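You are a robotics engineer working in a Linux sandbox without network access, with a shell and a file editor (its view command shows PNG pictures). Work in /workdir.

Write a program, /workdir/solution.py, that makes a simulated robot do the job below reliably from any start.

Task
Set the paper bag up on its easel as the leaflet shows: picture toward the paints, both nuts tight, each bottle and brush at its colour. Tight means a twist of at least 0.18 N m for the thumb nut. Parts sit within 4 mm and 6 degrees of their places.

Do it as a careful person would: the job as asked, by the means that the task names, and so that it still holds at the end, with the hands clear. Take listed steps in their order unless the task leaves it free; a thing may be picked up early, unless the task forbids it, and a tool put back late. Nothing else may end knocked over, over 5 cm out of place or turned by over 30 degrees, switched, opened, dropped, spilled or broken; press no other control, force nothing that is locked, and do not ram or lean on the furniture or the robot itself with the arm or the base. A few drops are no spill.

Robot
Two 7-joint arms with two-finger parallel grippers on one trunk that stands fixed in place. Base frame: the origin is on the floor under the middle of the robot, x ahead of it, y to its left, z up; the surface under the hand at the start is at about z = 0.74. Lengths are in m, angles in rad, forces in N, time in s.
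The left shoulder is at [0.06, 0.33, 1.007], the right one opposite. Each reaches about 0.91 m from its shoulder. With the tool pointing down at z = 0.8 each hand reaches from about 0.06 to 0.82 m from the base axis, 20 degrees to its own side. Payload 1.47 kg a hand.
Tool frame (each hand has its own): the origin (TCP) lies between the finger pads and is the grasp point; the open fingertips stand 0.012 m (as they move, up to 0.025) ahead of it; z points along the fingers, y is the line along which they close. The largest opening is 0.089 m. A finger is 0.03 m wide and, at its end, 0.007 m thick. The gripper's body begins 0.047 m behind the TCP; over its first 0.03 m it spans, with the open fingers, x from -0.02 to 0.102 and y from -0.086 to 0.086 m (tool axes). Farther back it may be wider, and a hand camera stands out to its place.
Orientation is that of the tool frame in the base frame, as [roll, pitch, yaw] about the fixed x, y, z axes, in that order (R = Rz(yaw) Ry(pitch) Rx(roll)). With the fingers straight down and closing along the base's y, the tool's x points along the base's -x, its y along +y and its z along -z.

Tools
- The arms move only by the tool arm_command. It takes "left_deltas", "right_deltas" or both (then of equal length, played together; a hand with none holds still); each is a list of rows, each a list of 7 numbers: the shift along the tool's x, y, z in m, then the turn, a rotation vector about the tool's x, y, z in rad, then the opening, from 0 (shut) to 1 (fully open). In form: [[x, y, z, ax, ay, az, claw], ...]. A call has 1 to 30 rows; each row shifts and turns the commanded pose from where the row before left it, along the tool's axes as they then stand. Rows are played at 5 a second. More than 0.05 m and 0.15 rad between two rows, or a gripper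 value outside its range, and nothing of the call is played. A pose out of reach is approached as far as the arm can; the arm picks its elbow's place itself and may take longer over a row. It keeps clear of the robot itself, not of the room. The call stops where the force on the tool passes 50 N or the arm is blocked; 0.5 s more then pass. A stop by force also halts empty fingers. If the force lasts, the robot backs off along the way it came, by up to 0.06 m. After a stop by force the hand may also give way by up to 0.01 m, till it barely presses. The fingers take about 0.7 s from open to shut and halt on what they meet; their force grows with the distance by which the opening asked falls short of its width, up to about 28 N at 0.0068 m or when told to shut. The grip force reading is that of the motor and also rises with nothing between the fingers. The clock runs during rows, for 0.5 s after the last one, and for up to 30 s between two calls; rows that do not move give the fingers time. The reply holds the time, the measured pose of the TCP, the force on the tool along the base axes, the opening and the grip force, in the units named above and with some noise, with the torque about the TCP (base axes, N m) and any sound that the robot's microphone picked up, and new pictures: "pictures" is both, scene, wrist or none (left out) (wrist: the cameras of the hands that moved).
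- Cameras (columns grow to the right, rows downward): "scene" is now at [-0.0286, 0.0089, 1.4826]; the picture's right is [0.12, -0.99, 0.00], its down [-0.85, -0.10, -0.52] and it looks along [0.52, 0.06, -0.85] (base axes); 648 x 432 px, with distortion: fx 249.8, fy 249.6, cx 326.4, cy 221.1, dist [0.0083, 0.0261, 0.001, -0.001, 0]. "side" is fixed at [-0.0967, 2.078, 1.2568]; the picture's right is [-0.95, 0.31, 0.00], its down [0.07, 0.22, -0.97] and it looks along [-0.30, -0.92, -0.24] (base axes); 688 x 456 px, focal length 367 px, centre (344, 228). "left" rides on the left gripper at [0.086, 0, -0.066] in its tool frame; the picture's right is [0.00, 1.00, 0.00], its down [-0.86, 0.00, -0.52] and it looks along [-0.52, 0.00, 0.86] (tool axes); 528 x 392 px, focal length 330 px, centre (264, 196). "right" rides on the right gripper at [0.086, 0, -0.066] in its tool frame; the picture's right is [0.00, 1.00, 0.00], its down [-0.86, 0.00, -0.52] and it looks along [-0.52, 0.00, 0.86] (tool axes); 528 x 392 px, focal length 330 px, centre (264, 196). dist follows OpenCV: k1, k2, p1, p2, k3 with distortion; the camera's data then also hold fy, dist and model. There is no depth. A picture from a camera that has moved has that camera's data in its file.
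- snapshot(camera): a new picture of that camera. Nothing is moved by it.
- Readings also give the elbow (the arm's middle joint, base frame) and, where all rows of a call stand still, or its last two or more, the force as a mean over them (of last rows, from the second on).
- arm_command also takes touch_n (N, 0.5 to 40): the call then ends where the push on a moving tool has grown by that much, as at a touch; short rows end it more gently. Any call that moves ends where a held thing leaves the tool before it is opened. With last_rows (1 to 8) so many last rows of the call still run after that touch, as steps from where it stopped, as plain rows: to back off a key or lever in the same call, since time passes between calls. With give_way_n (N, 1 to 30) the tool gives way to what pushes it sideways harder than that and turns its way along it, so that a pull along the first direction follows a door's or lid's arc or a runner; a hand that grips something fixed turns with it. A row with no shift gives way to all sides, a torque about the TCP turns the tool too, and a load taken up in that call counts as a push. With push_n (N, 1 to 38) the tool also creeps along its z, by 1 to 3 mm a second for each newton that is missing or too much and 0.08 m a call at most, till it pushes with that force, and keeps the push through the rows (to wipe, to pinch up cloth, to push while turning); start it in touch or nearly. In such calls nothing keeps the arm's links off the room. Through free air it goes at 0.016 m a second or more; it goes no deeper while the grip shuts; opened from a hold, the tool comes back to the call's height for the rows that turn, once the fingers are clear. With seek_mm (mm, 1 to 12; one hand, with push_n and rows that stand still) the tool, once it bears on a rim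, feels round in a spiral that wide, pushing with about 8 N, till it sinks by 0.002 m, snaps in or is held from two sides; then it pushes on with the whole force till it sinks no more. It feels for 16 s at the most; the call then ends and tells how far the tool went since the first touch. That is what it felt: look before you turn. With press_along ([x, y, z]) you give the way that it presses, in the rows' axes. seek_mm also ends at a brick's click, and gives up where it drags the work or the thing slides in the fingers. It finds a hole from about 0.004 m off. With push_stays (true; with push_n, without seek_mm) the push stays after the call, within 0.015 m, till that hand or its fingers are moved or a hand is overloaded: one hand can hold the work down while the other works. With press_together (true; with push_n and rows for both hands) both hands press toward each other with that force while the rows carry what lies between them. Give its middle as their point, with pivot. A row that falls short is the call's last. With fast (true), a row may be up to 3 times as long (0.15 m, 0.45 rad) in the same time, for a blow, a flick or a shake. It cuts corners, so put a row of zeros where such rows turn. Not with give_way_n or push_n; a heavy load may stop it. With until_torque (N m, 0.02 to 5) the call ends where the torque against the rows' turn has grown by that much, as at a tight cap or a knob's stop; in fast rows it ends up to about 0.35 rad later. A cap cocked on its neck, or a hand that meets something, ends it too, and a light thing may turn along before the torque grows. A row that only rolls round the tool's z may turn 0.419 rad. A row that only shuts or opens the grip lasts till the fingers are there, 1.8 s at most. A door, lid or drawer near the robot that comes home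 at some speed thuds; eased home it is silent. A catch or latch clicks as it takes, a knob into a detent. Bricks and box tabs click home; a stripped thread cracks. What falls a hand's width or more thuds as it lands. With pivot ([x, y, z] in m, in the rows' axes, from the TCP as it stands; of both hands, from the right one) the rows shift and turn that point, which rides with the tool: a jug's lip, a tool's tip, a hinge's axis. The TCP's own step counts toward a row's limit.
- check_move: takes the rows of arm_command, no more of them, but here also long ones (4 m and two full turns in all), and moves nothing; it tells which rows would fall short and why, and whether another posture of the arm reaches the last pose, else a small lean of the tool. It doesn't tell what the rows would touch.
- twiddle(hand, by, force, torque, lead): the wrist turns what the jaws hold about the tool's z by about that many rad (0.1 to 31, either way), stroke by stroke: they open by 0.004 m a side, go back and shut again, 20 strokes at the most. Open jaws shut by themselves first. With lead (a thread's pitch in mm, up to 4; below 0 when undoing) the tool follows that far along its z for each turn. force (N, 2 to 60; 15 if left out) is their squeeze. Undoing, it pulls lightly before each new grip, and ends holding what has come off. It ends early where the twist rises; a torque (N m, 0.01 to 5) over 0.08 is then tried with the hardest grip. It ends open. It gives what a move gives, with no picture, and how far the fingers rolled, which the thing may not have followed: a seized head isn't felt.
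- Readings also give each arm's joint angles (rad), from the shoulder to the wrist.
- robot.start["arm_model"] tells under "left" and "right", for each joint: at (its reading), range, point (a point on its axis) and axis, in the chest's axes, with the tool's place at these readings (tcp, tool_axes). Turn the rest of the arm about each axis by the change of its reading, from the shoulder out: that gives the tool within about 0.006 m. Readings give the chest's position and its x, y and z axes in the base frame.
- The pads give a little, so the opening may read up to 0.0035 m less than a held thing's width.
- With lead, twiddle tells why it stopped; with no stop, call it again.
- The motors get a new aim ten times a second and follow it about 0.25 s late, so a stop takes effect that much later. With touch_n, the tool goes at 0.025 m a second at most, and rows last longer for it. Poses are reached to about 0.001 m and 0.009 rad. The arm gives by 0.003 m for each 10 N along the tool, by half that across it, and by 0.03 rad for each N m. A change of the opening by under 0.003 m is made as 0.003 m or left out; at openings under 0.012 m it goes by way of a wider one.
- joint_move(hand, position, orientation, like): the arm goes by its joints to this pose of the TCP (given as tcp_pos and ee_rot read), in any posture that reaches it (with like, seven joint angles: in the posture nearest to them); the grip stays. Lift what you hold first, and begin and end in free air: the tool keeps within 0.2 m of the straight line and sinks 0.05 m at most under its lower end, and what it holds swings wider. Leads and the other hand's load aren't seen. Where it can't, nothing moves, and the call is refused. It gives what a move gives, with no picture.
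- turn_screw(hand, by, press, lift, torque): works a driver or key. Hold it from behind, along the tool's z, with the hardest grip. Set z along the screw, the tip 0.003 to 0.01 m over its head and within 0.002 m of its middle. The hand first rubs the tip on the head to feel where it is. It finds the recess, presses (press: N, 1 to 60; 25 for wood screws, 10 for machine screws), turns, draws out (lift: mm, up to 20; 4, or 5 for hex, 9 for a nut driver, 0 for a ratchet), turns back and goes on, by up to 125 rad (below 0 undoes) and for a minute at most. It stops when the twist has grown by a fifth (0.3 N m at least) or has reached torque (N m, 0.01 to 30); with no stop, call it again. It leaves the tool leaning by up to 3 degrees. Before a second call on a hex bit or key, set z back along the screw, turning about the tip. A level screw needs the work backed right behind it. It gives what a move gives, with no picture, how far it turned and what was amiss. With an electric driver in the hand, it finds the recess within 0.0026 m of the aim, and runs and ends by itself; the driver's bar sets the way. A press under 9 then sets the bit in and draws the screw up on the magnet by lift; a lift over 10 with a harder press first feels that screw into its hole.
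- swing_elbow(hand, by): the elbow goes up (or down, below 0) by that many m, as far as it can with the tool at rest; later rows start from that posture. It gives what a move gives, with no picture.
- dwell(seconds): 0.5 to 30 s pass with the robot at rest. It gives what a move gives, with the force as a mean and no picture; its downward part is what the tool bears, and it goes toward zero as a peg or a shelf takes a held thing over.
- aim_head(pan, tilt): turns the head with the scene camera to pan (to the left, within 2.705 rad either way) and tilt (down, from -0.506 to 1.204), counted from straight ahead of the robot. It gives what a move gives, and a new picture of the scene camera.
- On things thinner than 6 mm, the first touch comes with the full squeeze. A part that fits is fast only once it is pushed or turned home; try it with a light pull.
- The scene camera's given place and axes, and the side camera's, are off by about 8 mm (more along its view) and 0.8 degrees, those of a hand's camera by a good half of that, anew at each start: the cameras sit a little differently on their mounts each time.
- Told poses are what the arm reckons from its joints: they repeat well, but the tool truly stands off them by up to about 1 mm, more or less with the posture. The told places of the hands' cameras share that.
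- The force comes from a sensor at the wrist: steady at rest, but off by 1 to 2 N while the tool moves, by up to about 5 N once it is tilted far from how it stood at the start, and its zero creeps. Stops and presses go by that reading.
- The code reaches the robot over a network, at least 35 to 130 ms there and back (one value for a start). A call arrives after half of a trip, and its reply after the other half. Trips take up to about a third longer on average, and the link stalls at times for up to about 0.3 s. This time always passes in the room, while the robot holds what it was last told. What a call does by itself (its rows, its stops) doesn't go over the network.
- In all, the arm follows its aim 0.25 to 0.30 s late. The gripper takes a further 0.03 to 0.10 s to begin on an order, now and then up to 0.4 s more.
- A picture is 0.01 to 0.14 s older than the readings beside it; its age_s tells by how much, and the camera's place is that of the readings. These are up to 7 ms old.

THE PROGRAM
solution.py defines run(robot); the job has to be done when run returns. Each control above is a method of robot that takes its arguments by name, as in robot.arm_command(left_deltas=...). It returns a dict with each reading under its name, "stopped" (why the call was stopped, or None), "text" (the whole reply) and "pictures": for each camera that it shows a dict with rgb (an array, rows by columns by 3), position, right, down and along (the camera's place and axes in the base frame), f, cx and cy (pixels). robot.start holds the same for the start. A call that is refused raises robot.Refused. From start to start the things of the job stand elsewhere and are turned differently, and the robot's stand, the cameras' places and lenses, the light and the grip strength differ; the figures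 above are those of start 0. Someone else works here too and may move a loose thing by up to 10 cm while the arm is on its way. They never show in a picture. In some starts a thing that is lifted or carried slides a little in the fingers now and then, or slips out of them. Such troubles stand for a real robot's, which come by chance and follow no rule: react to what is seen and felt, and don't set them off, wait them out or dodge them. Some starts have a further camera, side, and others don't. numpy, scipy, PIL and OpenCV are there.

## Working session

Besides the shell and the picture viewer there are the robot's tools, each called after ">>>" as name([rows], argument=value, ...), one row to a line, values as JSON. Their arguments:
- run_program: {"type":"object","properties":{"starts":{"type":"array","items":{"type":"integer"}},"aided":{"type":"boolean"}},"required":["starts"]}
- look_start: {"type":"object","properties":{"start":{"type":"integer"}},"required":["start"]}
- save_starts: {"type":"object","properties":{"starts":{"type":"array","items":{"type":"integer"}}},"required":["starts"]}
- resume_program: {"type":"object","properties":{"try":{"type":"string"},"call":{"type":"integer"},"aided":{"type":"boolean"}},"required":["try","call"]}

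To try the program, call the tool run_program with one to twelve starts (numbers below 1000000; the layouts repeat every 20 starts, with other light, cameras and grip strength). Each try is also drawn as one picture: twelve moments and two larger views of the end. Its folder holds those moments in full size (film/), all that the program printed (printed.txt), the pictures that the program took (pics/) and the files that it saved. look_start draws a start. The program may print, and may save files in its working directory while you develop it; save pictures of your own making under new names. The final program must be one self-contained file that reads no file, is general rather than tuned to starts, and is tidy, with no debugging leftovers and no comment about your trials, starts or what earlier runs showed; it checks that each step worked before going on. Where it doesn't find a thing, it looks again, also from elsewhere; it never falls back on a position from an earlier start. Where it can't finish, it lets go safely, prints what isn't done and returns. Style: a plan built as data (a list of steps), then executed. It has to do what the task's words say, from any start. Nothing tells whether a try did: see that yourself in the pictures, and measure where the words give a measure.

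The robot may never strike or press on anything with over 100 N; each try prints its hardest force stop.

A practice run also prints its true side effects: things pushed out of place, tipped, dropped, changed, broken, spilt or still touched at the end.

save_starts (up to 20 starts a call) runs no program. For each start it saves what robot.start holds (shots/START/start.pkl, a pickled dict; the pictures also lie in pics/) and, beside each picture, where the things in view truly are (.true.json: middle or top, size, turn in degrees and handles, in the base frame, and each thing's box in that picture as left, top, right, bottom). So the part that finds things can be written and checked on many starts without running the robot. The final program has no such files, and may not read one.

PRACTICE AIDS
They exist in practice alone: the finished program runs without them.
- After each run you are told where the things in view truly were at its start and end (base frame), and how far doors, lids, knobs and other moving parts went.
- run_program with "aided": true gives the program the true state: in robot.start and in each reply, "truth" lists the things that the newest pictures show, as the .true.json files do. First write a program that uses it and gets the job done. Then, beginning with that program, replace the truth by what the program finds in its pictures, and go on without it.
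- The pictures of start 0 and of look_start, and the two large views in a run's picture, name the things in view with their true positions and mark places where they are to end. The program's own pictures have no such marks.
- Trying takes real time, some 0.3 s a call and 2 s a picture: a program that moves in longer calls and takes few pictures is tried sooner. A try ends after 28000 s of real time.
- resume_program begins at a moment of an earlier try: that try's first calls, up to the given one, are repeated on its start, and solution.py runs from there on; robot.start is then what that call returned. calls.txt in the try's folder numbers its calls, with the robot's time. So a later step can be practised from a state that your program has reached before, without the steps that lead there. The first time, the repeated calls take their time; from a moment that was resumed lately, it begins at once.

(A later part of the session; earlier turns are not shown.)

>>> run_program(starts=[218,219,220,221,222,223,224,225,226,227])

```text
start 218: the program ran to its end; ended at 933 s after 526 calls; force stops 0; side effects: none; picture: runs/028_start218/film.png
truly, at the start (base frame, m): grooved upright middle [0.543, 0.421, 0.859], turned -90.0 degrees; grooved upright middle [0.543, 0.331, 0.859], turned -90.0 degrees; half painted gift bag middle [0.65, 0.376, 0.86], turned -90.0 degrees; slotted bar middle [0.453, 0.376, 0.754], turned -90.0 degrees; barn red craft bottle middle [0.604, -0.379, 0.756], turned 0.0 degrees; pine craft bottle middle [0.515, -0.138, 0.799], turned 25.0 degrees; black mop brush middle [0.648, -0.219, 0.828], turned -90.0 degrees; blue mop brush middle [0.648, -0.139, 0.828], turned -90.0 degrees; thumb nut middle [0.4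, -0.198, 0.756], turned 72.0 degrees; thumb nut middle [0.488, -0.284, 0.756], turned 6.0 degrees; easel base middle [0.578, 0.096, 0.764], turned -90.0 degrees; easel work board middle [0.558, 0.096, 0.755], turned -90.0 degrees
truly, at the end (base frame, m): grooved upright middle [0.613, 0.169, 0.865], turned -92.0 degrees; grooved upright middle [0.613, 0.023, 0.865], turned -92.0 degrees; half painted gift bag middle [0.613, 0.096, 0.886], turned -89.0 degrees; slotted bar middle [0.614, 0.096, 0.955], turned -90.0 degrees; barn red craft bottle middle [0.544, 0.195, 0.809], turned 101.0 degrees; pine craft bottle middle [0.543, 0.136, 0.809], turned 56.0 degrees; black mop brush middle [0.543, 0.041, 0.834], turned -59.0 degrees; blue mop brush middle [0.543, -0.009, 0.834], turned -59.0 degrees; thumb nut middle [0.613, 0.169, 0.967], turned 120.0 degrees; thumb nut middle [0.613, 0.023, 0.967], turned -120.0 degrees
The left nut is tight at 0.38 N m.
The right nut is tight at 0.35 N m.
The easel is set up.

start 219: the program ran to its end; ended at 943 s after 539 calls; force stops 0; side effects: none; picture: runs/028_start219/film.png
truly, at the start (base frame, m): grooved upright middle [0.593, 0.321, 0.859], turned -90.0 degrees; grooved upright middle [0.593, 0.231, 0.859], turned -90.0 degrees; half painted gift bag middle [0.7, 0.276, 0.86], turned -90.0 degrees; slotted bar middle [0.529, 0.302, 0.754], turned 77.0 degrees; barn red craft bottle middle [0.535, -0.371, 0.799], turned 66.0 degrees; pine craft bottle middle [0.634, -0.201, 0.799], turned -64.0 degrees; black mop brush middle [0.698, -0.319, 0.828], turned -90.0 degrees; blue mop brush middle [0.698, -0.239, 0.828], turned -90.0 degrees; thumb nut middle [0.478, -0.167, 0.756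], turned -31.0 degrees; thumb nut middle [0.454, -0.292, 0.756], turned 145.0 degrees; easel work board middle [0.608, -0.004, 0.755], turned -90.0 degrees; easel base middle [0.628, -0.004, 0.764], turned -90.0 degrees
truly, at the end (base frame, m): grooved upright middle [0.663, 0.07, 0.865], turned -92.0 degrees; grooved upright middle [0.663, -0.077, 0.865], turned -92.0 degrees; half painted gift bag middle [0.663, -0.003, 0.886], turned -89.0 degrees; slotted bar middle [0.663, -0.003, 0.955], turned -89.0 degrees; barn red craft bottle middle [0.593, 0.096, 0.809], turned 156.0 degrees; pine craft bottle middle [0.594, 0.037, 0.809], turned -35.0 degrees; black mop brush middle [0.593, -0.059, 0.834], turned -61.0 degrees; blue mop brush middle [0.593, -0.109, 0.834], turned -59.0 degrees; thumb nut middle [0.663, -0.077, 0.967], turned 46.0 degrees; thumb nut middle [0.663, 0.07, 0.967], turned 71.0 degrees
The left nut is tight at 0.38 N m.
The right nut is tight at 0.38 N m.
The easel is set up.

start 220: the program ran to its end; ended at 1066 s after 618 calls; force stops 0; side effects: none; picture: runs/028_start220/film.png
truly, at the start (base frame, m): grooved upright middle [0.393, 0.371, 0.859], turned -90.0 degrees; grooved upright middle [0.393, 0.281, 0.859], turned -90.0 degrees; half painted gift bag middle [0.5, 0.326, 0.86], turned -90.0 degrees; slotted bar middle [0.303, 0.326, 0.754], turned -90.0 degrees; barn red craft bottle middle [0.373, -0.326, 0.799], turned -84.0 degrees; pine craft bottle middle [0.381, -0.129, 0.799], turned -117.0 degrees; black mop brush middle [0.498, -0.269, 0.828], turned -90.0 degrees; blue mop brush middle [0.498, -0.189, 0.828], turned -90.0 degrees; thumb nut middle [0.318, -0.212, 0.756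], turned -132.0 degrees; thumb nut middle [0.229, -0.265, 0.753], turned 98.0 degrees; easel work board middle [0.408, 0.046, 0.755], turned -90.0 degrees; easel base middle [0.428, 0.046, 0.764], turned -90.0 degrees; bag easel leaflet middle [0.743, -0.13, 0.873], turned -75.0 degrees
truly, at the end (base frame, m): grooved upright middle [0.463, 0.119, 0.865], turned -91.0 degrees; grooved upright middle [0.463, -0.027, 0.865], turned -92.0 degrees; half painted gift bag middle [0.462, 0.047, 0.886], turned -90.0 degrees; slotted bar middle [0.463, 0.047, 0.955], turned -89.0 degrees; barn red craft bottle middle [0.393, 0.146, 0.809], turned -33.0 degrees; pine craft bottle middle [0.393, 0.086, 0.809], turned 86.0 degrees; black mop brush middle [0.392, -0.009, 0.834], turned -30.0 degrees; blue mop brush middle [0.393, -0.059, 0.834], turned -89.0 degrees; thumb nut middle [0.463, 0.119, 0.967], turned -86.0 degrees; thumb nut middle [0.463, -0.027, 0.967], turned 168.0 degrees
Trying to stand the left upright: the left upright slipped out of the fingers
The left nut is tight at 0.38 N m.
The right nut is tight at 0.34 N m.
Trying to stand the red bottle: the red bottle slipped out of the fingers
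Trying to stand the green bottle: the green bottle is not where it was
The easel is set up.

start 221: the program ran to its end; ended at 967 s after 549 calls; force stops 0; side effects: none; picture: runs/028_start221/film.png
truly, at the start (base frame, m): grooved upright middle [0.543, 0.221, 0.859], turned -90.0 degrees; grooved upright middle [0.543, 0.131, 0.859], turned -90.0 degrees; half painted gift bag middle [0.65, 0.176, 0.86], turned -90.0 degrees; slotted bar middle [0.429, 0.198, 0.754], turned -79.0 degrees; barn red craft bottle middle [0.566, -0.45, 0.799], turned -127.0 degrees; pine craft bottle middle [0.587, -0.285, 0.799], turned 143.0 degrees; black mop brush middle [0.648, -0.419, 0.828], turned -90.0 degrees; blue mop brush middle [0.648, -0.339, 0.828], turned -90.0 degrees; thumb nut middle [0.52, -0.282, 0.756], turned -106.0 degrees; thumb nut middle [0.455, -0.44, 0.756], turned 165.0 degrees; easel base middle [0.578, -0.104, 0.764], turned -90.0 degrees; easel work board middle [0.558, -0.104, 0.755], turned -90.0 degrees
truly, at the end (base frame, m): grooved upright middle [0.613, -0.031, 0.865], turned -91.0 degrees; grooved upright middle [0.613, -0.177, 0.865], turned -91.0 degrees; half painted gift bag middle [0.612, -0.104, 0.886], turned -90.0 degrees; slotted bar middle [0.613, -0.104, 0.955], turned -89.0 degrees; barn red craft bottle middle [0.543, -0.004, 0.809], turned -158.0 degrees; pine craft bottle middle [0.543, -0.063, 0.809], turned -68.0 degrees; black mop brush middle [0.543, -0.159, 0.834], turned -61.0 degrees; blue mop brush middle [0.543, -0.209, 0.834], turned -59.0 degrees; thumb nut middle [0.613, -0.031, 0.967], turned -88.0 degrees; thumb nut middle [0.613, -0.176, 0.967], turned 148.0 degrees
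The left nut is tight at 0.39 N m.
The right nut is tight at 0.39 N m.
The easel is set up.

start 222: the program ran to its end; ended at 952 s after 549 calls; force stops 0; side effects: none; picture: runs/028_start222/film.png
truly, at the start (base frame, m): grooved upright middle [0.493, 0.221, 0.859], turned -90.0 degrees; grooved upright middle [0.493, 0.131, 0.859], turned -90.0 degrees; half painted gift bag middle [0.6, 0.176, 0.86], turned -90.0 degrees; slotted bar middle [0.403, 0.176, 0.754], turned -90.0 degrees; barn red craft bottle middle [0.528, -0.509, 0.799], turned -53.0 degrees; pine craft bottle middle [0.51, -0.353, 0.799], turned 125.0 degrees; black mop brush middle [0.598, -0.419, 0.828], turned -90.0 degrees; blue mop brush middle [0.598, -0.339, 0.828], turned -90.0 degrees; thumb nut middle [0.447, -0.351, 0.756], turned -46.0 degrees; thumb nut middle [0.421, -0.431, 0.756], turned -130.0 degrees; easel base middle [0.528, -0.104, 0.764], turned -90.0 degrees; easel work board middle [0.508, -0.104, 0.755], turned -90.0 degrees
truly, at the end (base frame, m): grooved upright middle [0.563, -0.031, 0.865], turned -92.0 degrees; grooved upright middle [0.563, -0.177, 0.865], turned -92.0 degrees; half painted gift bag middle [0.563, -0.103, 0.886], turned -90.0 degrees; slotted bar middle [0.563, -0.103, 0.955], turned -89.0 degrees; barn red craft bottle middle [0.494, -0.004, 0.809], turned 34.0 degrees; pine craft bottle middle [0.493, -0.064, 0.809], turned 155.0 degrees; black mop brush middle [0.493, -0.159, 0.834], turned -61.0 degrees; blue mop brush middle [0.493, -0.209, 0.834], turned -59.0 degrees; thumb nut middle [0.563, -0.031, 0.967], turned -35.0 degrees; thumb nut middle [0.563, -0.177, 0.967], turned -114.0 degrees
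The left nut is tight at 0.35 N m.
The right nut is tight at 0.34 N m.
The easel is set up.

start 223: the program ran to its end; ended at 1161 s after 672 calls; force stops 0; side effects: none; picture: runs/028_start223/film.png
truly, at the start (base frame, m): grooved upright middle [0.493, 0.371, 0.859], turned -90.0 degrees; grooved upright middle [0.493, 0.281, 0.859], turned -90.0 degrees; half painted gift bag middle [0.6, 0.326, 0.86], turned -90.0 degrees; slotted bar middle [0.648, 0.346, 0.754], turned 91.0 degrees; barn red craft bottle middle [0.457, -0.239, 0.799], turned -141.0 degrees; pine craft bottle middle [0.462, -0.176, 0.799], turned -66.0 degrees; black mop brush middle [0.598, -0.269, 0.828], turned -90.0 degrees; blue mop brush middle [0.598, -0.189, 0.828], turned -90.0 degrees; thumb nut middle [0.336, -0.216, 0.752], turned -159.0 degrees; thumb nut middle [0.378, -0.322, 0.756], turned -4.0 degrees; easel base middle [0.528, 0.046, 0.764], turned -90.0 degrees; easel work board middle [0.508, 0.046, 0.755], turned -90.0 degrees
truly, at the end (base frame, m): grooved upright middle [0.563, 0.12, 0.865], turned -91.0 degrees; grooved upright middle [0.563, -0.026, 0.866], turned -92.0 degrees; half painted gift bag middle [0.563, 0.047, 0.887], turned -89.0 degrees; slotted bar middle [0.564, 0.047, 0.956], turned 90.0 degrees; barn red craft bottle middle [0.494, 0.146, 0.809], turned -112.0 degrees; pine craft bottle middle [0.493, 0.087, 0.809], turned -66.0 degrees; black mop brush middle [0.493, -0.009, 0.834], turned -59.0 degrees; blue mop brush middle [0.493, -0.059, 0.834], turned -59.0 degrees; thumb nut middle [0.563, -0.026, 0.968], turned -76.0 degrees; thumb nut middle [0.563, 0.12, 0.967], turned 100.0 degrees
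Trying to stand the right upright: the right upright does not go in
Trying to stand the right upright: the right upright cannot be set down as it is held
Trying to stand the right upright: the right upright cannot be set down as it is held
Trying to stand the right upright: the right upright cannot be set down as it is held
Trying to stand the right upright: the right upright cannot be set down as it is held
Trying to stand the right upright: the right upright cannot be set down as it is held
Trying to stand the right upright: the right upright cannot be set down as it is held
The left nut is tight at 0.38 N m.
The right nut is tight at 0.36 N m.
The easel is set up.

start 224: the program ran to its end; ended at 932 s after 516 calls; force stops 0; side effects: none; picture: runs/028_start224/film.png
truly, at the start (base frame, m): grooved upright middle [0.493, 0.221, 0.859], turned -90.0 degrees; grooved upright middle [0.493, 0.131, 0.859], turned -90.0 degrees; half painted gift bag middle [0.6, 0.176, 0.86], turned -90.0 degrees; slotted bar middle [0.385, 0.255, 0.754], turned -84.0 degrees; barn red craft bottle middle [0.549, -0.367, 0.799], turned -108.0 degrees; pine craft bottle middle [0.55, -0.311, 0.799], turned -31.0 degrees; black mop brush middle [0.598, -0.419, 0.828], turned -90.0 degrees; blue mop brush middle [0.598, -0.339, 0.828], turned -90.0 degrees; thumb nut middle [0.435, -0.31, 0.756], turned -77.0 degrees; thumb nut middle [0.352, -0.414, 0.756], turned 99.0 degrees; easel work board middle [0.508, -0.104, 0.755], turned -90.0 degrees; easel base middle [0.528, -0.104, 0.764], turned -90.0 degrees
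truly, at the end (base frame, m): grooved upright middle [0.563, -0.03, 0.865], turned -92.0 degrees; grooved upright middle [0.563, -0.177, 0.865], turned -92.0 degrees; half painted gift bag middle [0.563, -0.103, 0.886], turned -89.0 degrees; slotted bar middle [0.563, -0.103, 0.955], turned -89.0 degrees; barn red craft bottle middle [0.493, -0.004, 0.809], turned -167.0 degrees; pine craft bottle middle [0.493, -0.064, 0.809], turned -1.0 degrees; black mop brush middle [0.493, -0.159, 0.834], turned -61.0 degrees; blue mop brush middle [0.493, -0.209, 0.834], turned -59.0 degrees; thumb nut middle [0.563, -0.03, 0.967], turned -59.0 degrees; thumb nut middle [0.563, -0.177, 0.967], turned 117.0 degrees
The left nut is tight at 0.41 N m.
The right nut is tight at 0.36 N m.
The easel is set up.

start 225: the program ran to its end; ended at 1338 s after 771 calls; force stops 0; side effects: none; picture: runs/028_start225/film.png
truly, at the start (base frame, m): grooved upright middle [0.543, 0.371, 0.859], turned -90.0 degrees; grooved upright middle [0.543, 0.281, 0.859], turned -90.0 degrees; half painted gift bag middle [0.65, 0.326, 0.86], turned -90.0 degrees; slotted bar middle [0.438, 0.136, 0.754], turned 112.0 degrees; barn red craft bottle middle [0.567, -0.213, 0.799], turned -13.0 degrees; pine craft bottle middle [0.465, -0.103, 0.799], turned -120.0 degrees; black mop brush middle [0.648, -0.269, 0.828], turned -90.0 degrees; blue mop brush middle [0.648, -0.189, 0.828], turned -90.0 degrees; thumb nut middle [0.415, -0.158, 0.756], turned -117.0 degrees; thumb nut middle [0.443, -0.301, 0.756], turned -38.0 degrees; easel work board middle [0.558, 0.046, 0.755], turned -90.0 degrees; easel base middle [0.578, 0.046, 0.764], turned -90.0 degrees
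truly, at the end (base frame, m): grooved upright middle [0.613, 0.119, 0.865], turned -91.0 degrees; grooved upright middle [0.613, -0.027, 0.865], turned -92.0 degrees; half painted gift bag middle [0.613, 0.046, 0.886], turned -89.0 degrees; slotted bar middle [0.614, 0.046, 0.955], turned 90.0 degrees; barn red craft bottle middle [0.543, 0.146, 0.809], turned 16.0 degrees; pine craft bottle middle [0.543, 0.086, 0.809], turned -90.0 degrees; black mop brush middle [0.542, -0.009, 0.834], turned -61.0 degrees; blue mop brush middle [0.543, -0.059, 0.834], turned -59.0 degrees; thumb nut middle [0.613, 0.119, 0.967], turned -101.0 degrees; thumb nut middle [0.613, -0.027, 0.967], turned 47.0 degrees
Trying to screw on the left nut: the left nut slipped out of the fingers
Trying to screw on the left nut: the left nut does not go in
Trying to screw on the left nut: the left nut slipped out of the fingers
The left nut is tight at 0.39 N m.
The right nut is tight at 0.35 N m.
The easel is set up.

start 226: the program ran to its end; ended at 1005 s after 549 calls; force stops 0; side effects: none; picture: runs/028_start226/film.png
truly, at the start (base frame, m): grooved upright middle [0.543, 0.321, 0.859], turned -90.0 degrees; grooved upright middle [0.543, 0.231, 0.859], turned -90.0 degrees; half painted gift bag middle [0.65, 0.276, 0.86], turned -90.0 degrees; slotted bar middle [0.477, 0.372, 0.754], turned -95.0 degrees; barn red craft bottle middle [0.55, -0.348, 0.799], turned -134.0 degrees; pine craft bottle middle [0.495, -0.216, 0.799], turned -109.0 degrees; black mop brush middle [0.648, -0.319, 0.828], turned -90.0 degrees; blue mop brush middle [0.648, -0.239, 0.828], turned -90.0 degrees; thumb nut middle [0.398, -0.282, 0.756], turned 48.0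 degrees; thumb nut middle [0.401, -0.367, 0.756], turned -138.0 degrees; easel work board middle [0.558, -0.004, 0.755], turned -90.0 degrees; easel base middle [0.578, -0.004, 0.764], turned -90.0 degrees
truly, at the end (base frame, m): grooved upright middle [0.613, 0.069, 0.865], turned -92.0 degrees; grooved upright middle [0.613, -0.077, 0.865], turned -91.0 degrees; half painted gift bag middle [0.613, -0.003, 0.886], turned -90.0 degrees; slotted bar middle [0.614, -0.003, 0.955], turned -89.0 degrees; barn red craft bottle middle [0.544, 0.097, 0.809], turned -164.0 degrees; pine craft bottle middle [0.544, 0.036, 0.809], turned -78.0 degrees; black mop brush middle [0.543, -0.059, 0.834], turned -61.0 degrees; blue mop brush middle [0.543, -0.109, 0.834], turned -59.0 degrees; thumb nut middle [0.613, 0.069, 0.967], turned -53.0 degrees; thumb nut middle [0.613, -0.076, 0.967], turned -108.0 degrees
The left nut is tight at 0.40 N m.
The right nut is tight at 0.41 N m.
The easel is set up.

start 227: the program ran to its end; ended at 1086 s after 619 calls; force stops 0; side effects: none; picture: runs/028_start227/film.png
truly, at the start (base frame, m): grooved upright middle [0.643, 0.271, 0.859], turned -90.0 degrees; grooved upright middle [0.643, 0.181, 0.859], turned -90.0 degrees; half painted gift bag middle [0.75, 0.226, 0.86], turned -90.0 degrees; slotted bar middle [0.586, 0.245, 0.754], turned 95.0 degrees; barn red craft bottle middle [0.69, -0.374, 0.799], turned 104.0 degrees; pine craft bottle middle [0.683, -0.244, 0.799], turned 110.0 degrees; black mop brush middle [0.748, -0.369, 0.828], turned -90.0 degrees; blue mop brush middle [0.748, -0.289, 0.828], turned -90.0 degrees; thumb nut middle [0.56, -0.248, 0.756], turned 152.0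 degrees; thumb nut middle [0.573, -0.373, 0.756], turned 127.0 degrees
truly, at the end (base frame, m): grooved upright middle [0.713, 0.019, 0.865], turned -91.0 degrees; grooved upright middle [0.713, -0.127, 0.865], turned -92.0 degrees; half painted gift bag middle [0.713, -0.054, 0.886], turned -89.0 degrees; slotted bar middle [0.714, -0.054, 0.955], turned 90.0 degrees; barn red craft bottle middle [0.643, 0.046, 0.809], turned 164.0 degrees; pine craft bottle middle [0.643, -0.013, 0.809], turned 109.0 degrees; black mop brush middle [0.643, -0.109, 0.834], turned -61.0 degrees; blue mop brush middle [0.642, -0.159, 0.834], turned -89.0 degrees; thumb nut middle [0.713, 0.019, 0.967], turned 89.0 degrees; thumb nut middle [0.713, -0.127, 0.967], turned -123.0 degrees
The left nut is tight at 0.35 N m.
Trying to screw on the right nut: the right nut is not where it was
The right nut is tight at 0.34 N m.
The easel is set up.
```

```bash
cd /workdir; ls; ls tries 2>/dev/null | tail -30; wc -l src/*.py
```

```text
build.sh
dev
dims.py
dump.py
dv.py
e1.py
e2.py
e3.py
e4.py
ed.py
lg.py
mock.py
mont.py
pics
pk.py
runs
shots
solution.py
src
start0
t1.py
t10.py
t11.py
t12.py
t13.py
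t14.py
t15.py
t16.py
t17.py
t18.py
t19.py
t2.py
t20.py
t21.py
t22.py
t23.py
t24.py
t25.py
t26.py
t27.py
t28.py
t29.py
t3.py
t30.py
t31.py
t32.py
t33.py
t34.py
t35.py
t36.py
t37.py
t38.py
t39.py
t4.py
t40.py
t41.py
t42.py
t44.py
t45.py
t46.py
t47.py
t48.py
t49.py
t5.py
t50.py
t51.py
t52.py
t52b.py
t53.py
t54.py
t55.py
t56.py
t57.py
t58.py
t59.py
t6.py
t60.py
t61.py
t62.py
t63.py
t64.py
t65.py
t7.py
t8.py
t9.py
v
   252 src/a_geom.py
   240 src/b_kit.py
   301 src/c_vision.py
   270 src/d_arm.py
   462 src/e_see.py
   573 src/f_job.py
   156 src/z_debug.py
  2254 total
```

```bash
cd /workdir; cat src/f_job.py
```

```text
# ------------------------------------------------------------ doing the job

NUT_PITCH = 1.0
# Twists in N m: under which a nut runs free, at which it may have met the bar, the least that will do, and the aim.
FREE_TWIST, FIRST_TWIST, LEAST_TWIST, FULL_TWIST = 0.07, 0.16, 0.22, 0.33
# The sideways offsets at which a part is felt for its hole, the smallest first.
FEEL = sorted(((i + j % 2 / 2, j * 0.87) for i in range(-3, 4) for j in range(-3, 4)), key=norm)[:13]


class Job(Scene):
    """The steps that the plan is made of."""

    def posts(self, part):
        """The uprights that guide this part to its place."""
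        if part.kind not in (bag(), bar(), nut()):
            return []
        return [self.parts[f'{side} upright'] for side, sign in (('left', 1), ('right', -1))
                if sign * part.place[1, 3] >= 0]

    def seat(self, part):
        """Where the part belongs on the easel as that now stands."""
        pose = self.base.pose @ part.place
        tops = np.array([carry(post.pose, (0, 0, POST_HEIGHT + 10))[0] for post in self.posts(part)])
        if len(tops):
            across = tops[0] - tops[-1] if len(tops) == 2 else pose[:3, 1]
            pose = shift(*tops.mean(0)[:2], pose[2, 3]) @ turn(Z, np.degrees(np.arctan2(-across[0], across[1])))
        return pose

    def seats(self, part):
        return [SimpleNamespace(pose=lambda yaw=yaw: self.seat(part) @ turn(Z, yaw), depth=part.depth, clear=part.clear,
                                final=True, cost=0) for yaw in part.kind.yaws]

    def spare_places(self, part):
        """Where the part can wait for a new grip: in a free rack, in the open, or the bag backwards in the easel."""
        def place(pose, depth, cost, clear=None):
            cost += 12 * sum(norm(untwist(inv(old) @ pose)) < 25 for old in part.awkward)
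            return SimpleNamespace(pose=lambda: pose, depth=depth, clear=clear or depth + 15, final=False, cost=cost)

        others = [thing for thing in self.things(part) if thing is not self.board]
        racks = [self.board.pose @ rack for rack in part.racks if part.kind is bag() or not part.jammed]
        places = [place(rack @ turn(Z, yaw), RACK_TOP - RACK_FLOOR, 0) for rack, yaw in product(racks, (0, 180))
                  if all(norm((other.pose - rack)[:3, 3]) > 20 for other in others)]
        if part.kind is bag() and not part.jammed:
            places.append(place(self.seat(part) @ turn(Z, 180), part.depth, 1, part.clear))
        spots = np.array([self.board.pose @ shift(x, y) for x in (-130, -105) for y in range(-280, 281, 70)])
        rims, planes = part.shape.rims[::3], planes_of(others)
        for yaw, rest in product(ALL_ROUND, part.kind.spares):
            poses = spots @ turn(Z, yaw) @ rest @ shift(*-part.shape.middle)
            points = carry(poses, rims)
            points[..., 2] += self.board.pose[2, 3] - points[..., 2].min(1, keepdims=True)
            inland = carry(inv(self.board.pose), points)[..., 0].min(1) + 200
            room = np.minimum(clearance(points, np.zeros(len(rims)), planes), inland)
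            room *= norm(untwist(inv(part.pose) @ poses), axis=1) > 50
            best = np.argmax(room.clip(0, 35) - norm(spots[:, :2, 3] - self.base.pose[:2, 3], axis=1) / 100)
            if room[best] > 8:
                cost = (angle_between(rest[:3, 2], Z) / 42) ** 2 + 6 * (part.kind is bag())
                places.append(place(raised(self.resting(part, poses[best][None])[0], 4), 0, cost))
        return [each for each in places if norm(untwist(inv(part.pose) @ each.pose())) > 15]

    def lift_for(self, part):
        """How far the part has to go straight up to be free."""
        if norm(part.pose[:2, 3] - (self.base.pose @ part.place)[:2, 3]) < 8:
            return max(part.clear + (self.base.pose @ part.place)[2, 3] - part.pose[2, 3], 15) + part.slide
        return 30 + part.slide

    @staticmethod
    def standoff(part, hold):
        """How far behind its grip the hand has to be for the fingers to be off the part."""
        return float(np.clip(38 - carry(hold, part.shape.corners)[:, 2].min(), 55, 85))

    def room_cost(self, part, tools, openings):
        """A cost for how close the hand comes to other things; infinite where it might touch them.

        Some more room is asked for ahead of a grip than once the part is held, as a grip never sits quite as planned.
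        """
        spare = 0 if isinstance(part.parent, Arm) else 1.2
        floor = planes_of([self.table, self.board])
        others = planes_of([thing for thing in [*self.things(part), *self.keep_out] if thing is not self.board])
        least = np.min([hand_clearance(tools, opening, others) for opening in openings], 0)
        low = np.min([hand_clearance(tools, opening, floor) for opening in openings], 0)
        return np.where((least > spare + 0.3) & (low > spare), 6 / np.maximum(least, 1), np.inf)

    def placing_strain(self, arm, part, holds, place):
        """The cost of bringing the part to a place with each of these holds (its poses in the tool's frame)."""
        tools = place.pose() @ inv(holds)
        cost = np.maximum(arm.strain(tools), arm.strain(raised(tools, place.clear + part.slide)))
        foot = carry(inv(LENS) @ holds, (0, 0, 0))[:, 0]
        sidelong = angle_between(foot, rotate(inv(LENS) @ holds, -Z))
        return cost + place.cost + 1.5 * ((abs(foot[:, 1]) > 0.53 * foot[:, 2]) | (sidelong < 9))

    def placing_room(self, part, hold, width, place):
        """The cost of the tightest spot for the hand as it lowers the part, opens and leaves."""
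        tool = place.pose() @ inv(hold)
        way = [raised(tool, height) for height in np.linspace(0, place.clear, 4)]
        away = min((self.room_cost(part, between(tool, back, 20, 9), [width + 7]).max()
                    for back in self.retreats(part, tool, hold)))
        opened = self.room_cost(part, tool[None], [width + 7])[0]
        return max(self.room_cost(part, np.array(way), [width]).max(), opened, away)

    def retreats(self, part, tool, hold):
        back = self.standoff(part, hold)
        return [tool @ shift(z=-back), raised(tool, back)]

    def approach(self, arm, part, grip, tool):
        """The cost of the best way in to a grip, and the pose that it starts from, in the grip's frame."""
        opening = grip.width + 2 * grip.play
        best, there = (np.inf, None), self.room_cost(part, tool[None], [opening, grip.width])[0]
        for extra, back in enumerate(self.retreats(part, tool, inv(grip.tool)) if there < np.inf else []):
            way = between(tool, back, 15, 9)
            if hand_clearance(inv(tool @ inv(grip.tool)) @ way, opening, part.shape.planes).min() > 1:
                cost = max(there, self.room_cost(part, way, [opening]).max()) + arm.strain(back) / 4 + extra
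                best = min(best, (cost, inv(tool) @ back), key=lambda each: each[0])
        return best

    def choose_grip(self, part, places):
        """The best of the places to take the part to, and for that its pose, the arm, the grip and the way in."""
        grips = [grip for grip in part.kind.grips if part.pose[2, 2] < 0.8 or not grip.lying]
        holds = inv([grip.tool for grip in grips])
        starts = [part.pose]
        if part.kind.flips and part.pose[2, 2] < 0.4:
            starts.append(part.pose @ shift(*part.shape.middle) @ turn(Y, 180) @ shift(*-part.shape.middle))
        if part.kind.round and part.pose[2, 2] < -0.95:
            starts = [part.pose @ turn(Z, yaw) for yaw in range(0, 180, 30)]
        options = []
        for start, arm in product(starts, self.arms):
            tools = start @ inv(holds)
            rolls = arm.posture(tools).roll
            taking = np.maximum(arm.strain(tools), arm.strain(raised(tools, self.lift_for(part))))
            taking += [grip.cost for grip in grips] + abs(rolls - arm.roll) / 400 + 0.15 * arm.parked
            for tried in (tool for by, tool in part.failed_grips if by is arm):
                taking += 4 * ramp(norm(untwist(inv(tried) @ tools), axis=1), 70, 20)
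            low = hand_clearance(tools, 30, planes_of([self.table, self.board]), step=9)
            some = np.flatnonzero((taking < 25) & (low > np.where(angle_between(tools[:, :3, 2], -Z) < 72, -5, 40)))
            for place in places if len(some) else []:
                costs = taking[some] + self.placing_strain(arm, part, holds[some], place)
                costs += abs(rolls[some] - arm.posture(place.pose() @ inv(holds[some])).roll) / 400
                options += [(cost, k, start, arm, place, tools[k]) for cost, k in zip(costs, some) if cost < 35]
        ways_in, feasible = {}, []
        for cost, k, start, arm, place, tool in sorted(options, key=lambda option: option[0]):
            if feasible and cost + 0.3 > min(feasible)[0] or len(feasible) > 40:
                break
            key = k, id(start), arm
            ways_in[key] = ways_in.get(key) or self.approach(arm, part, grips[k], tool)
            cost += ways_in[key][0]
            if cost < np.inf:
                cost += self.placing_room(part, holds[k], grips[k].width, place)
            if cost < np.inf:
                feasible.append((cost, len(feasible), place, start, arm, grips[k], ways_in[key][1]))
        return min(feasible, default=())[2:]

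    def choose_place(self, arm, part, places):
        """The best of the places for the part as it is held now."""
        costs = [self.placing_strain(arm, part, part.local[None], place)[0]
                 + abs(arm.posture(place.pose() @ inv(part.local)).roll - arm.roll) / 400 for place in places]
        costs = [cost if cost == np.inf else cost + self.placing_room(part, part.local, arm.opening + 1, place)
                 for cost, place in zip(costs, places)]
        return places[np.argmin(costs)] if min(costs, default=np.inf) < np.inf else None

    def pick(self, part, pose, arm, grip, back):
        """Takes the part from this pose, after a last look at it."""
        part.put(pose)
        self.park(self.other(arm))
        arm.jaws = grip.width + 2 * grip.play
        planned = part.pose @ grip.tool
        part.failed_grips.append((arm, planned))
        self.move(arm, planned @ back)
        view = self.photo(arm)
        if not self.resight(part, view):
            part.lose()
            part.mistaken.append(part.last_seen)
            raise Trouble(f'the {part.name} is not where it was')
        tool, lift = view.told @ arm.mount.local @ inv(view.camera) @ part.pose @ grip.tool, self.lift_for(part)
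        if norm(untwist(inv(planned) @ tool)) > 6:
            part.failed_grips.pop()
            raise Trouble(f'the {part.name} has shifted')
        way = unit(back[:3, 3])
        arm.glide(tool @ back, 5)
        if arm.glide(tool @ shift(*6 * way), 5, touch_n=5) or arm.glide(tool, 1.5, touch_n=3):
            short = norm(arm.pose[:3, 3] - tool[:3, 3])
            arm.glide(arm.pose @ (shift(*2 * way) if short < 3 else back), 10)
            if short >= 3:
                raise Trouble(f'the fingers met something on the way to the {part.name}')
        if grip.feel:
            arm.glide(tool @ shift(z=grip.feel), 1.2, touch_n=2)
        off = untwist(inv(arm.pose) @ tool)
        arm.grip(0)
        if not -4 < arm.opening - grip.width < 2.5:
            arm.grip(grip.width + 2 * grip.play)
            arm.glide(arm.pose @ back)
            raise Trouble(f'the fingers missed the {part.name}')
        arm.held, arm.grasp = part, arm.opening
        part.parent, part.seated, part.failed_grips, part.mistaken = arm, False, [], []
        part.local = part.hold = twist(off * [1, 0, 1, 0, 1, 0]) @ inv(grip.tool)
        arm.rise(lift, 8)

    def shoves(self, part):
        """Yields the arm, the hand's first pose and the shift for ways to slide the part toward the open."""
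        rims = carry(part.pose, part.shape.rims[::3])
        floor, lengthwise = rims[:, 2].min(), part.pose[:3, part.kind.size.argmax()]
        walls = planes_of(thing for thing in [*self.things(part), *self.keep_out]
                          if carry(thing.pose, thing.shape.corners)[:, 2].max() > floor + 4)
        hands = LOOKS[LOOKS[:, 2, 2] < -0.8] @ shift(z=-fingertip(0))
        hands[:, 2, 3] += max(floor + 2.5, part.middle[2] - 6) - carry(hands, hand(0).shape.corners)[..., 2].min(1)
        for length, angle, slant, arm in product((50, 90, 140), ALL_ROUND, (0, 30, -30), self.arms):
            inward = rotate(turn(Z, angle), unit(lengthwise * [1, 1, 0] + 1e-3 * X))
            push = shift(*length * rotate(turn(Z, slant), inward))
            swept = np.linspace(rims, carry(push, rims), 11)
            room = clearance(swept, np.zeros(len(rims)), walls)
            inland = carry(inv(self.board.pose), swept)[..., 0].min(1) + 170
            if room.min() < min(room[0], 3) - 1.5 or room[-1] < 8 or inland[-1] < min(inland[0], 0):
                continue
            behind = 219 - 200 * min(entry(part.planes, part.middle - 200 * inward, part.middle[None])[0], 1)
            tools = shift(*(part.middle - behind * inward)[:2]) @ hands
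            ways = np.array([raised(tools, 60), raised(tools, 25), *np.linspace(tools, push @ tools, 5)])
            costs = arm.strain(ways).max(0)
            for poses in ways[[2, 6, 4, 0, 1, 3, 5]]:
                some = np.flatnonzero(costs < 12)
                costs[some] += self.room_cost(part, poses[some], [0]) / 3
            if costs.min() < 12:
                yield arm, tools[costs.argmin()], push

    def shove(self, part):
        """Slides a part that cannot be gripped with the shut fingers, if there is a way to make it fit for a grip."""
        pose = part.pose
        for arm, tool, push in self.shoves(part):
            part.put(self.resting(part, (push @ pose)[None])[0])
            freed = self.choose_grip(part, self.spare_places(part))
            part.put(pose)
            if freed:
                self.park(self.other(arm))
                arm.jaws = 0
                self.move(arm, raised(tool, 60))
                if not arm.glide(tool, 4, touch_n=3):
                    arm.glide(push @ tool, 4, touch_n=5)
                return self.back_off(arm, [raised(arm.aim, 60), arm.aim @ shift(z=-60)])

    def steer(self, arm, pose, pace, **until):
        """Moves the held part straight to this pose."""
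        return arm.glide(pose @ inv(arm.held.local), pace, arm.held.local[:3, 3], **until)

    def watch(self, arm, place):
        """Brings the other hand to where it sees the held part's lower end from the side."""
        part, helper = arm.held, self.other(arm)
        target = raised(place.pose(), place.depth + 12)[:3, 3]
        between_fingers = part.kind is nut()
        side = unit(np.cross(arm.pose[:3, 1], Z) if between_fingers else arm.pose[:3, 1] * [1, 1, 0])
        side *= np.sign(side @ (target - helper.shoulder) + 300 * side[0])
        seated = Body(hand(round(arm.opening) + 7).shape, place.pose() @ inv(part.local))
< truncated lines 249-258 >
...ch in self.arms if not each.parked]
        before, part.local = part.local, part.hold
        self.gauge(part, views, frame, (1, 0.7, 1, 0.3, 0.6, 0.3), (3, 0.4, 9, 0.2, 3.5, 0.2))
        if norm((part.local - part.hold)[:3, 3]) > 2.5:
            part.hold = part.local
        return norm((part.local - before)[:3, 3])

    def line_up(self, arm, place):
        """Brings the held part over its place, with the other hand watching."""
        part = arm.held
        for _ in range(4):
            self.move(arm, raised(place.pose(), place.clear + part.slide) @ inv(part.local))
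            if place.depth and self.other(arm).parked:
                self.watch(arm, place)
            if self.measure_held(arm) < 4:
                return
            if self.choose_place(arm, part, [place]) is None:
                raise Trouble(f'the {part.name} has slid too far in the fingers')

    def lower_into(self, arm, place):
        """Brings the held part to its place, feels it in, and lets go."""
        part, mouth = arm.held, place.depth
        self.line_up(arm, place)

        def height():
            return part.pose[2, 3] - place.pose()[2, 3]

        def hover(above, aside, pace):
            if self.steer(arm, shift(*aside, above) @ place.pose(), pace, touch_n=3):
                arm.rise(5, 3)

        def sink():
            for level, pace, force in ((mouth - 4, 1.2, 3), (3, 4, 5), (-7, 1.2, 3)):
                if height() > level + 0.5 and arm.rise(level - height(), pace, touch_n=force):
                    return

        hover(place.clear, (0, 0), 4)
        misses = 0
        for attempt in range(len(FEEL)):
            hover(mouth + 5, FEEL[misses], 3)
            if attempt % 2 == 0 and self.measure_held(arm) > 1.5:
                misses = 0
                hover(mouth + 5, FEEL[misses], 2)
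            hover(mouth + 2.5, FEEL[misses], 1.5)
            sink()
            for _ in range(3):
                if not 2.5 < height() < mouth - 3:
                    break
                push = 0.5 * unit(arm.force * [1, 1, 0])
                arm.rise(2, 2)
                self.measure_held(arm)
                arm.play([shift(*push) @ arm.aim])
                sink()
            if 0 < mouth < 10 and height() < 2.5:
                self.measure_held(arm)
            if height() < max(2.5, 0.4 * mouth):
                return self.let_go(arm, place.final)
            arm.rise(max(mouth - height(), 0) + 4, 4)
            misses += 1
        arm.rise(place.clear + part.slide - height(), 10)
        part.jammed = True
        raise Trouble(f'the {part.name} does not go in')

    def let_go(self, arm, on_easel):
        """Opens the fingers and draws the hand off the part."""
        part, hold = arm.held, arm.held.local
        arm.rise(0.8, 2)
        arm.held = None
        part.put(part.pose, self.base if on_easel else None)
        arm.grip(arm.opening + 9)
        self.back_off(arm, self.retreats(part, arm.aim, hold))

    def sits_at(self, part, pose):
        """Whether the part, as it is known, is at this pose."""
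        turned = min(abs(heading(inv(pose @ turn(Z, yaw)) @ part.pose)) for yaw in part.kind.yaws)
        return (norm(part.middle - carry(pose, part.shape.middle)[0]) < 3.2 and angle_between(part.pose[:3, 2], Z) < 4.5
                and (part.kind.round or turned < 4.5))

    def shows_at(self, part, pose, views):
        """Whether the pictures show the part at this pose on the easel."""
        alike = [pose @ turn(Z, yaw) for yaw in part.kind.yaws]
        part.put(min(alike, key=lambda each: abs(heading(inv(each) @ part.pose))), self.base)
        shown = self.gauge(part, views, part.pose, (0.6, 0.6, 0.6, 0.4, 0.4, 1.2), (1.5, 1.5, 7, 1.5, 1.5, 2))
        return shown and self.sits_at(part, pose)

    def confirm(self, arm, part, pose):
        """Checks by sight that the part sits at this pose: from where the hands are, or else from the front."""
        if self.shows_at(part, pose, [self.photo(each) for each in self.arms if not each.parked]):
            return True
        self.park(self.other(arm))
        target, views = carry(pose, part.shape.middle)[0], []
        for aside in (0.6, -0.6):
            along = rotate(self.base.pose, X + aside * Y - 0.8 * Z)
            with suppress(NoWay):
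                views.append(self.look(arm, target, 240, along, past=self.things(part)))
        return bool(views) and self.shows_at(part, pose, views)

    def take(self, part):
        """Picks the part up for its own place, or else for a spare one.  Returns the spare places it is meant for."""
        first, second = (self.seats(part), self.spare_places(part))[::1 if len(part.failed_grips) < 3 else -1]
        choice = self.choose_grip(part, first) or self.choose_grip(part, second)
        if not choice:
            if part.pose[2, 2] < 0.8 or part.kind.size[2] < 20:
                self.shove(part)
            part.lose()
            raise Trouble(f'the {part.name} cannot be gripped where it is')
        place, pose, *how = choice
        self.pick(part, pose, *how)
        if place.final:
            return []
        part.awkward.append(pose)
        return [place]

    def install(self, name):
        """Brings a part to its place, by way of a spare place if it cannot be held suitably at once."""
        part = self.parts[name]
        if not part.seated:
            self.empty_hands(but=part)
        for _ in range(5):
            if part.local is None:
                self.find(part)
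            if part.parent is None and self.sits_at(part, self.seat(part)):
                part.put(part.pose, self.base)
                part.seated = True
            if part.seated:
                return
            meant = [] if isinstance(part.parent, Arm) else self.take(part)
            arm = part.parent
            place = (not part.jammed and self.choose_place(arm, part, self.seats(part))
                     or self.choose_place(arm, part, meant) or self.choose_place(arm, part, self.spare_places(part)))
            if not place:
                raise Trouble(f'the {name} cannot be set down as it is held')
            self.lower_into(arm, place)
            part.seated = place.final and self.confirm(arm, part, self.seat(part))
            if not part.seated:
                part.lose()
        if not part.seated:
            raise Trouble(f'the {name} is not in its place')

    def choose_stroke(self, part):
        """The arm and the row of poses with which the nut is best turned clockwise."""
        foot = self.seat(part)[:3, 3] - NUT_RISE * Z
        options = []
        for arm, pitch in product(self.arms, (0, 10, -10, 18, -18, 26, -26)):
            slant, aside = np.radians(abs(pitch)), -pitch / 4.5
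            depth = (4.5 - (15 - abs(aside)) * np.sin(slant)) / np.cos(slant)
            grip = turn(Y, -pitch) @ DOWN @ shift(aside, 0, depth - fingertip(27))
            tools = np.array([shift(*foot + 7 * Z) @ turn(Z, -yaw) @ grip for yaw in range(0, 720, 15)])
            costs = arm.strain(tools) + self.room_cost(part, tools, [27, 37])
            smooth = abs(np.diff(arm.posture(tools).roll)) < 60
            for first, steps in product(range(24), (12, 8, 6, 4)):
                if smooth[first:first + steps].all():
                    cost = (costs[first:first + steps + 1].max() + arm.strain(raised(tools[first], 22)) / 4 + 12 / steps
                            + abs(pitch) / 10 + 0.3 * arm.parked)
                    options.append((cost, arm, tools[first], 15 * steps))
        cost, arm, start, sweep = min(options, key=lambda option: option[0])
        if cost == np.inf:
            raise Trouble(f'the {part.name} cannot be turned')
        return arm, start, sweep

    @staticmethod
    def pull_tight(arm, poses, idle):
        """Turns the gripped nut on in small steps.  Returns the most twist that the wrist felt after a step."""
        most = 0
        for count, pose in enumerate(poses, 1):
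            arm.play([pose])
            most = max(most, arm.torque[2] - idle)
            if most > FULL_TWIST or count > 5 and most < FREE_TWIST:
                break
        return most

    def screw_down(self, part, arm, stroke, sweep):
        """Turns the nut stroke by stroke, till it bears the full twist, or twice enough with the fingers slipping."""
        turned, met, twists, idle = 0, False, [0, 0], []
        while turned < 360 * (NUT_RISE / NUT_PITCH + 3):
            arm.play(stroke([0]))
            idle.append(arm.torque[2])
            arm.grip(0)
            if not 22 < arm.opening < 30:
                raise Trouble(f'the fingers missed the {part.name}')
            before = arm.pose
            if met:
                twists.append(self.pull_tight(arm, stroke(range(3, min(sweep, 75) + 1, 3)), np.median(idle[-5:])))
                met = twists[-1] > FIRST_TWIST
            else:
                met = arm.play(stroke(np.arange(7.5, sweep + 1, 7.5)), until_torque=FIRST_TWIST)
            if twists[-1] > FULL_TWIST or min(twists[-2:]) > LEAST_TWIST:
                return max(twists)
            went = max((20 - heading(arm.pose @ inv(before))) % 360 - 20, 0)
            turned += max(went, 15)
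            arm.jaws = 37
            arm.play([arm.aim] * 2 + stroke([*np.linspace(went, 0, int(went / 20) + 2)[1:], 0, 0]), fast=True)
            arm.forget_drift(0.9)
        raise Trouble(f'the {part.name} does not get tight')

    def tighten(self, name):
        """Sets a nut on its stud and screws it down, until the wrist feels the twist that is asked for."""
        part = self.parts[name]
        if part.tight:
            return
        self.install(name)
        arm, start, sweep = self.choose_stroke(part)
        self.park(self.other(arm))
        arm.jaws = 42
        self.move(arm, raised(start, 22))
        view = self.photo(arm)
        self.gauge(part, [view], shift(*part.middle), (0.6, 0.6, 1, 0.3, 0.3, 0.3))
        told = view.told @ arm.mount.local @ inv(view.camera)
        axis = carry(told, part.middle)[0] * [1, 1, 0]
        start = shift(*axis - self.seat(part)[:3, 3] * [1, 1, 0]) @ start

        def stroke(angles):
            return [shift(*axis - NUT_PITCH * angle / 360 * Z) @ turn(Z, -angle) @ shift(*-axis) @ start
                    for angle in angles]

        arm.glide(start, 3, touch_n=4)
        try:
            borne = self.screw_down(part, arm, stroke, sweep)
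        finally:
            arm.grip(40)
            self.back_off(arm, [raised(arm.aim, 40), arm.aim @ shift(z=-40)])
        down = raised(self.seat(part), -NUT_RISE)
        part.put(down, self.base)
        if not self.confirm(arm, part, down):
            raise Trouble(f'the {name} is not down on the bar')
        part.tight = True
        print(f'The {name} is tight at {borne:.2f} N m.')

    def inspect(self):
        """Looks over the bottles and brushes, which nothing holds fast.  One that does not show is looked for anew."""
        self.park(self.left)
        target = carry(self.base.pose, (0, 0, 120))[0]
        views = [self.look(self.right, target, 330, rotate(self.base.pose, X + aside * Y - 0.7 * Z))
                 for aside in (0.5, -0.1)]
        for part in self.parts.values():
            if part.seated and part.place[0, 3] == WELL_X and not self.shows_at(part, self.seat(part), views):
                print(f'The {part.name} does not show at its place.')
                part.lose()

    def recover(self):
        """After a trouble: gets both hands free of whatever they touch."""
        for arm in self.arms:
            if arm.dropped:
                arm.dropped = False
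                arm.grip(50)
                self.back_off(arm, [raised(arm.aim, 70), arm.aim @ shift(z=-70)])
            if not arm.parked and self.board.local is not None:
                self.get_clear(arm)

    def empty_hands(self, but=None):
        """Puts down what is still held: at a spare place, or else right where it is."""
        for arm in self.arms:
            part = arm.held
            if part and part is not but:
                place = self.choose_place(arm, part, self.spare_places(part))
                with suppress(Trouble):
                    if place:
                        self.lower_into(arm, place)
                if arm.held:
                    lowest = carry(part.pose, part.shape.corners)[:, 2].min()
                    arm.rise(self.board.pose[2, 3] - 15 - lowest, 4, touch_n=4)
                    self.let_go(arm, False)
                part.lose()

    def finish(self):
        """Takes both hands clear, with nothing in them."""
        self.empty_hands()
        for arm in self.arms:
            self.park(arm)


# ------------------------------------------------------------------ the plan

def step(title, action, *arguments, after=None):
    return SimpleNamespace(title=title, action=action, arguments=arguments, after=after)


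SURVEY = [
    step('find the easel', Job.find_easel),
    step('survey the left side', Job.survey, 'left', after='find the easel'),
    step('survey the right side', Job.survey, 'right', after='survey the left side'),
    step('find the parts', Job.take_stock, after='survey the right side'),
]
LEAFLET = [
    step('stand the right upright', Job.install, 'right upright', after='find the parts'),
    step('stand the left upright', Job.install, 'left upright', after='stand the right upright'),
    step('slide the bag in', Job.install, 'bag', after='stand the left upright'),
    step('lay the bar on', Job.install, 'bar', after='slide the bag in'),
    step('screw on the left nut', Job.tighten, 'left nut', after='lay the bar on'),
    step('screw on the right nut', Job.tighten, 'right nut', after='lay the bar on'),
    step('stand the red bottle', Job.install, 'red bottle', after='find the parts'),
    step('stand the green bottle', Job.install, 'green bottle', after='find the parts'),
    step('stand the black brush', Job.install, 'black brush', after='find the parts'),
    step('stand the blue brush', Job.install, 'blue brush', after='find the parts'),
]
# The leaflet's steps are gone through a second time; those that are done return at once.
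PLAN = [*SURVEY, *LEAFLET, step('look the easel over', Job.inspect, after='find the parts'), *LEAFLET,
        step('take the hands clear', Job.finish)]
ATTEMPTS = 7


def run(robot):
    job, done = Job(robot), {None}
    for each in PLAN:
        done.discard(each.title)
        for _ in range(ATTEMPTS if each.after in done else 0):
            try:
                job.recover()
                each.action(job, *each.arguments)
            except (Trouble, robot.Refused) as trouble:
                print(f'Trying to {each.title}: {trouble}')
            else:
                done.add(each.title)
                break
    undone = dict.fromkeys(each.title for each in PLAN if each.title not in done)
    print('Not done: ' + ', '.join(undone) + '.' if undone else 'The easel is set up.')
```

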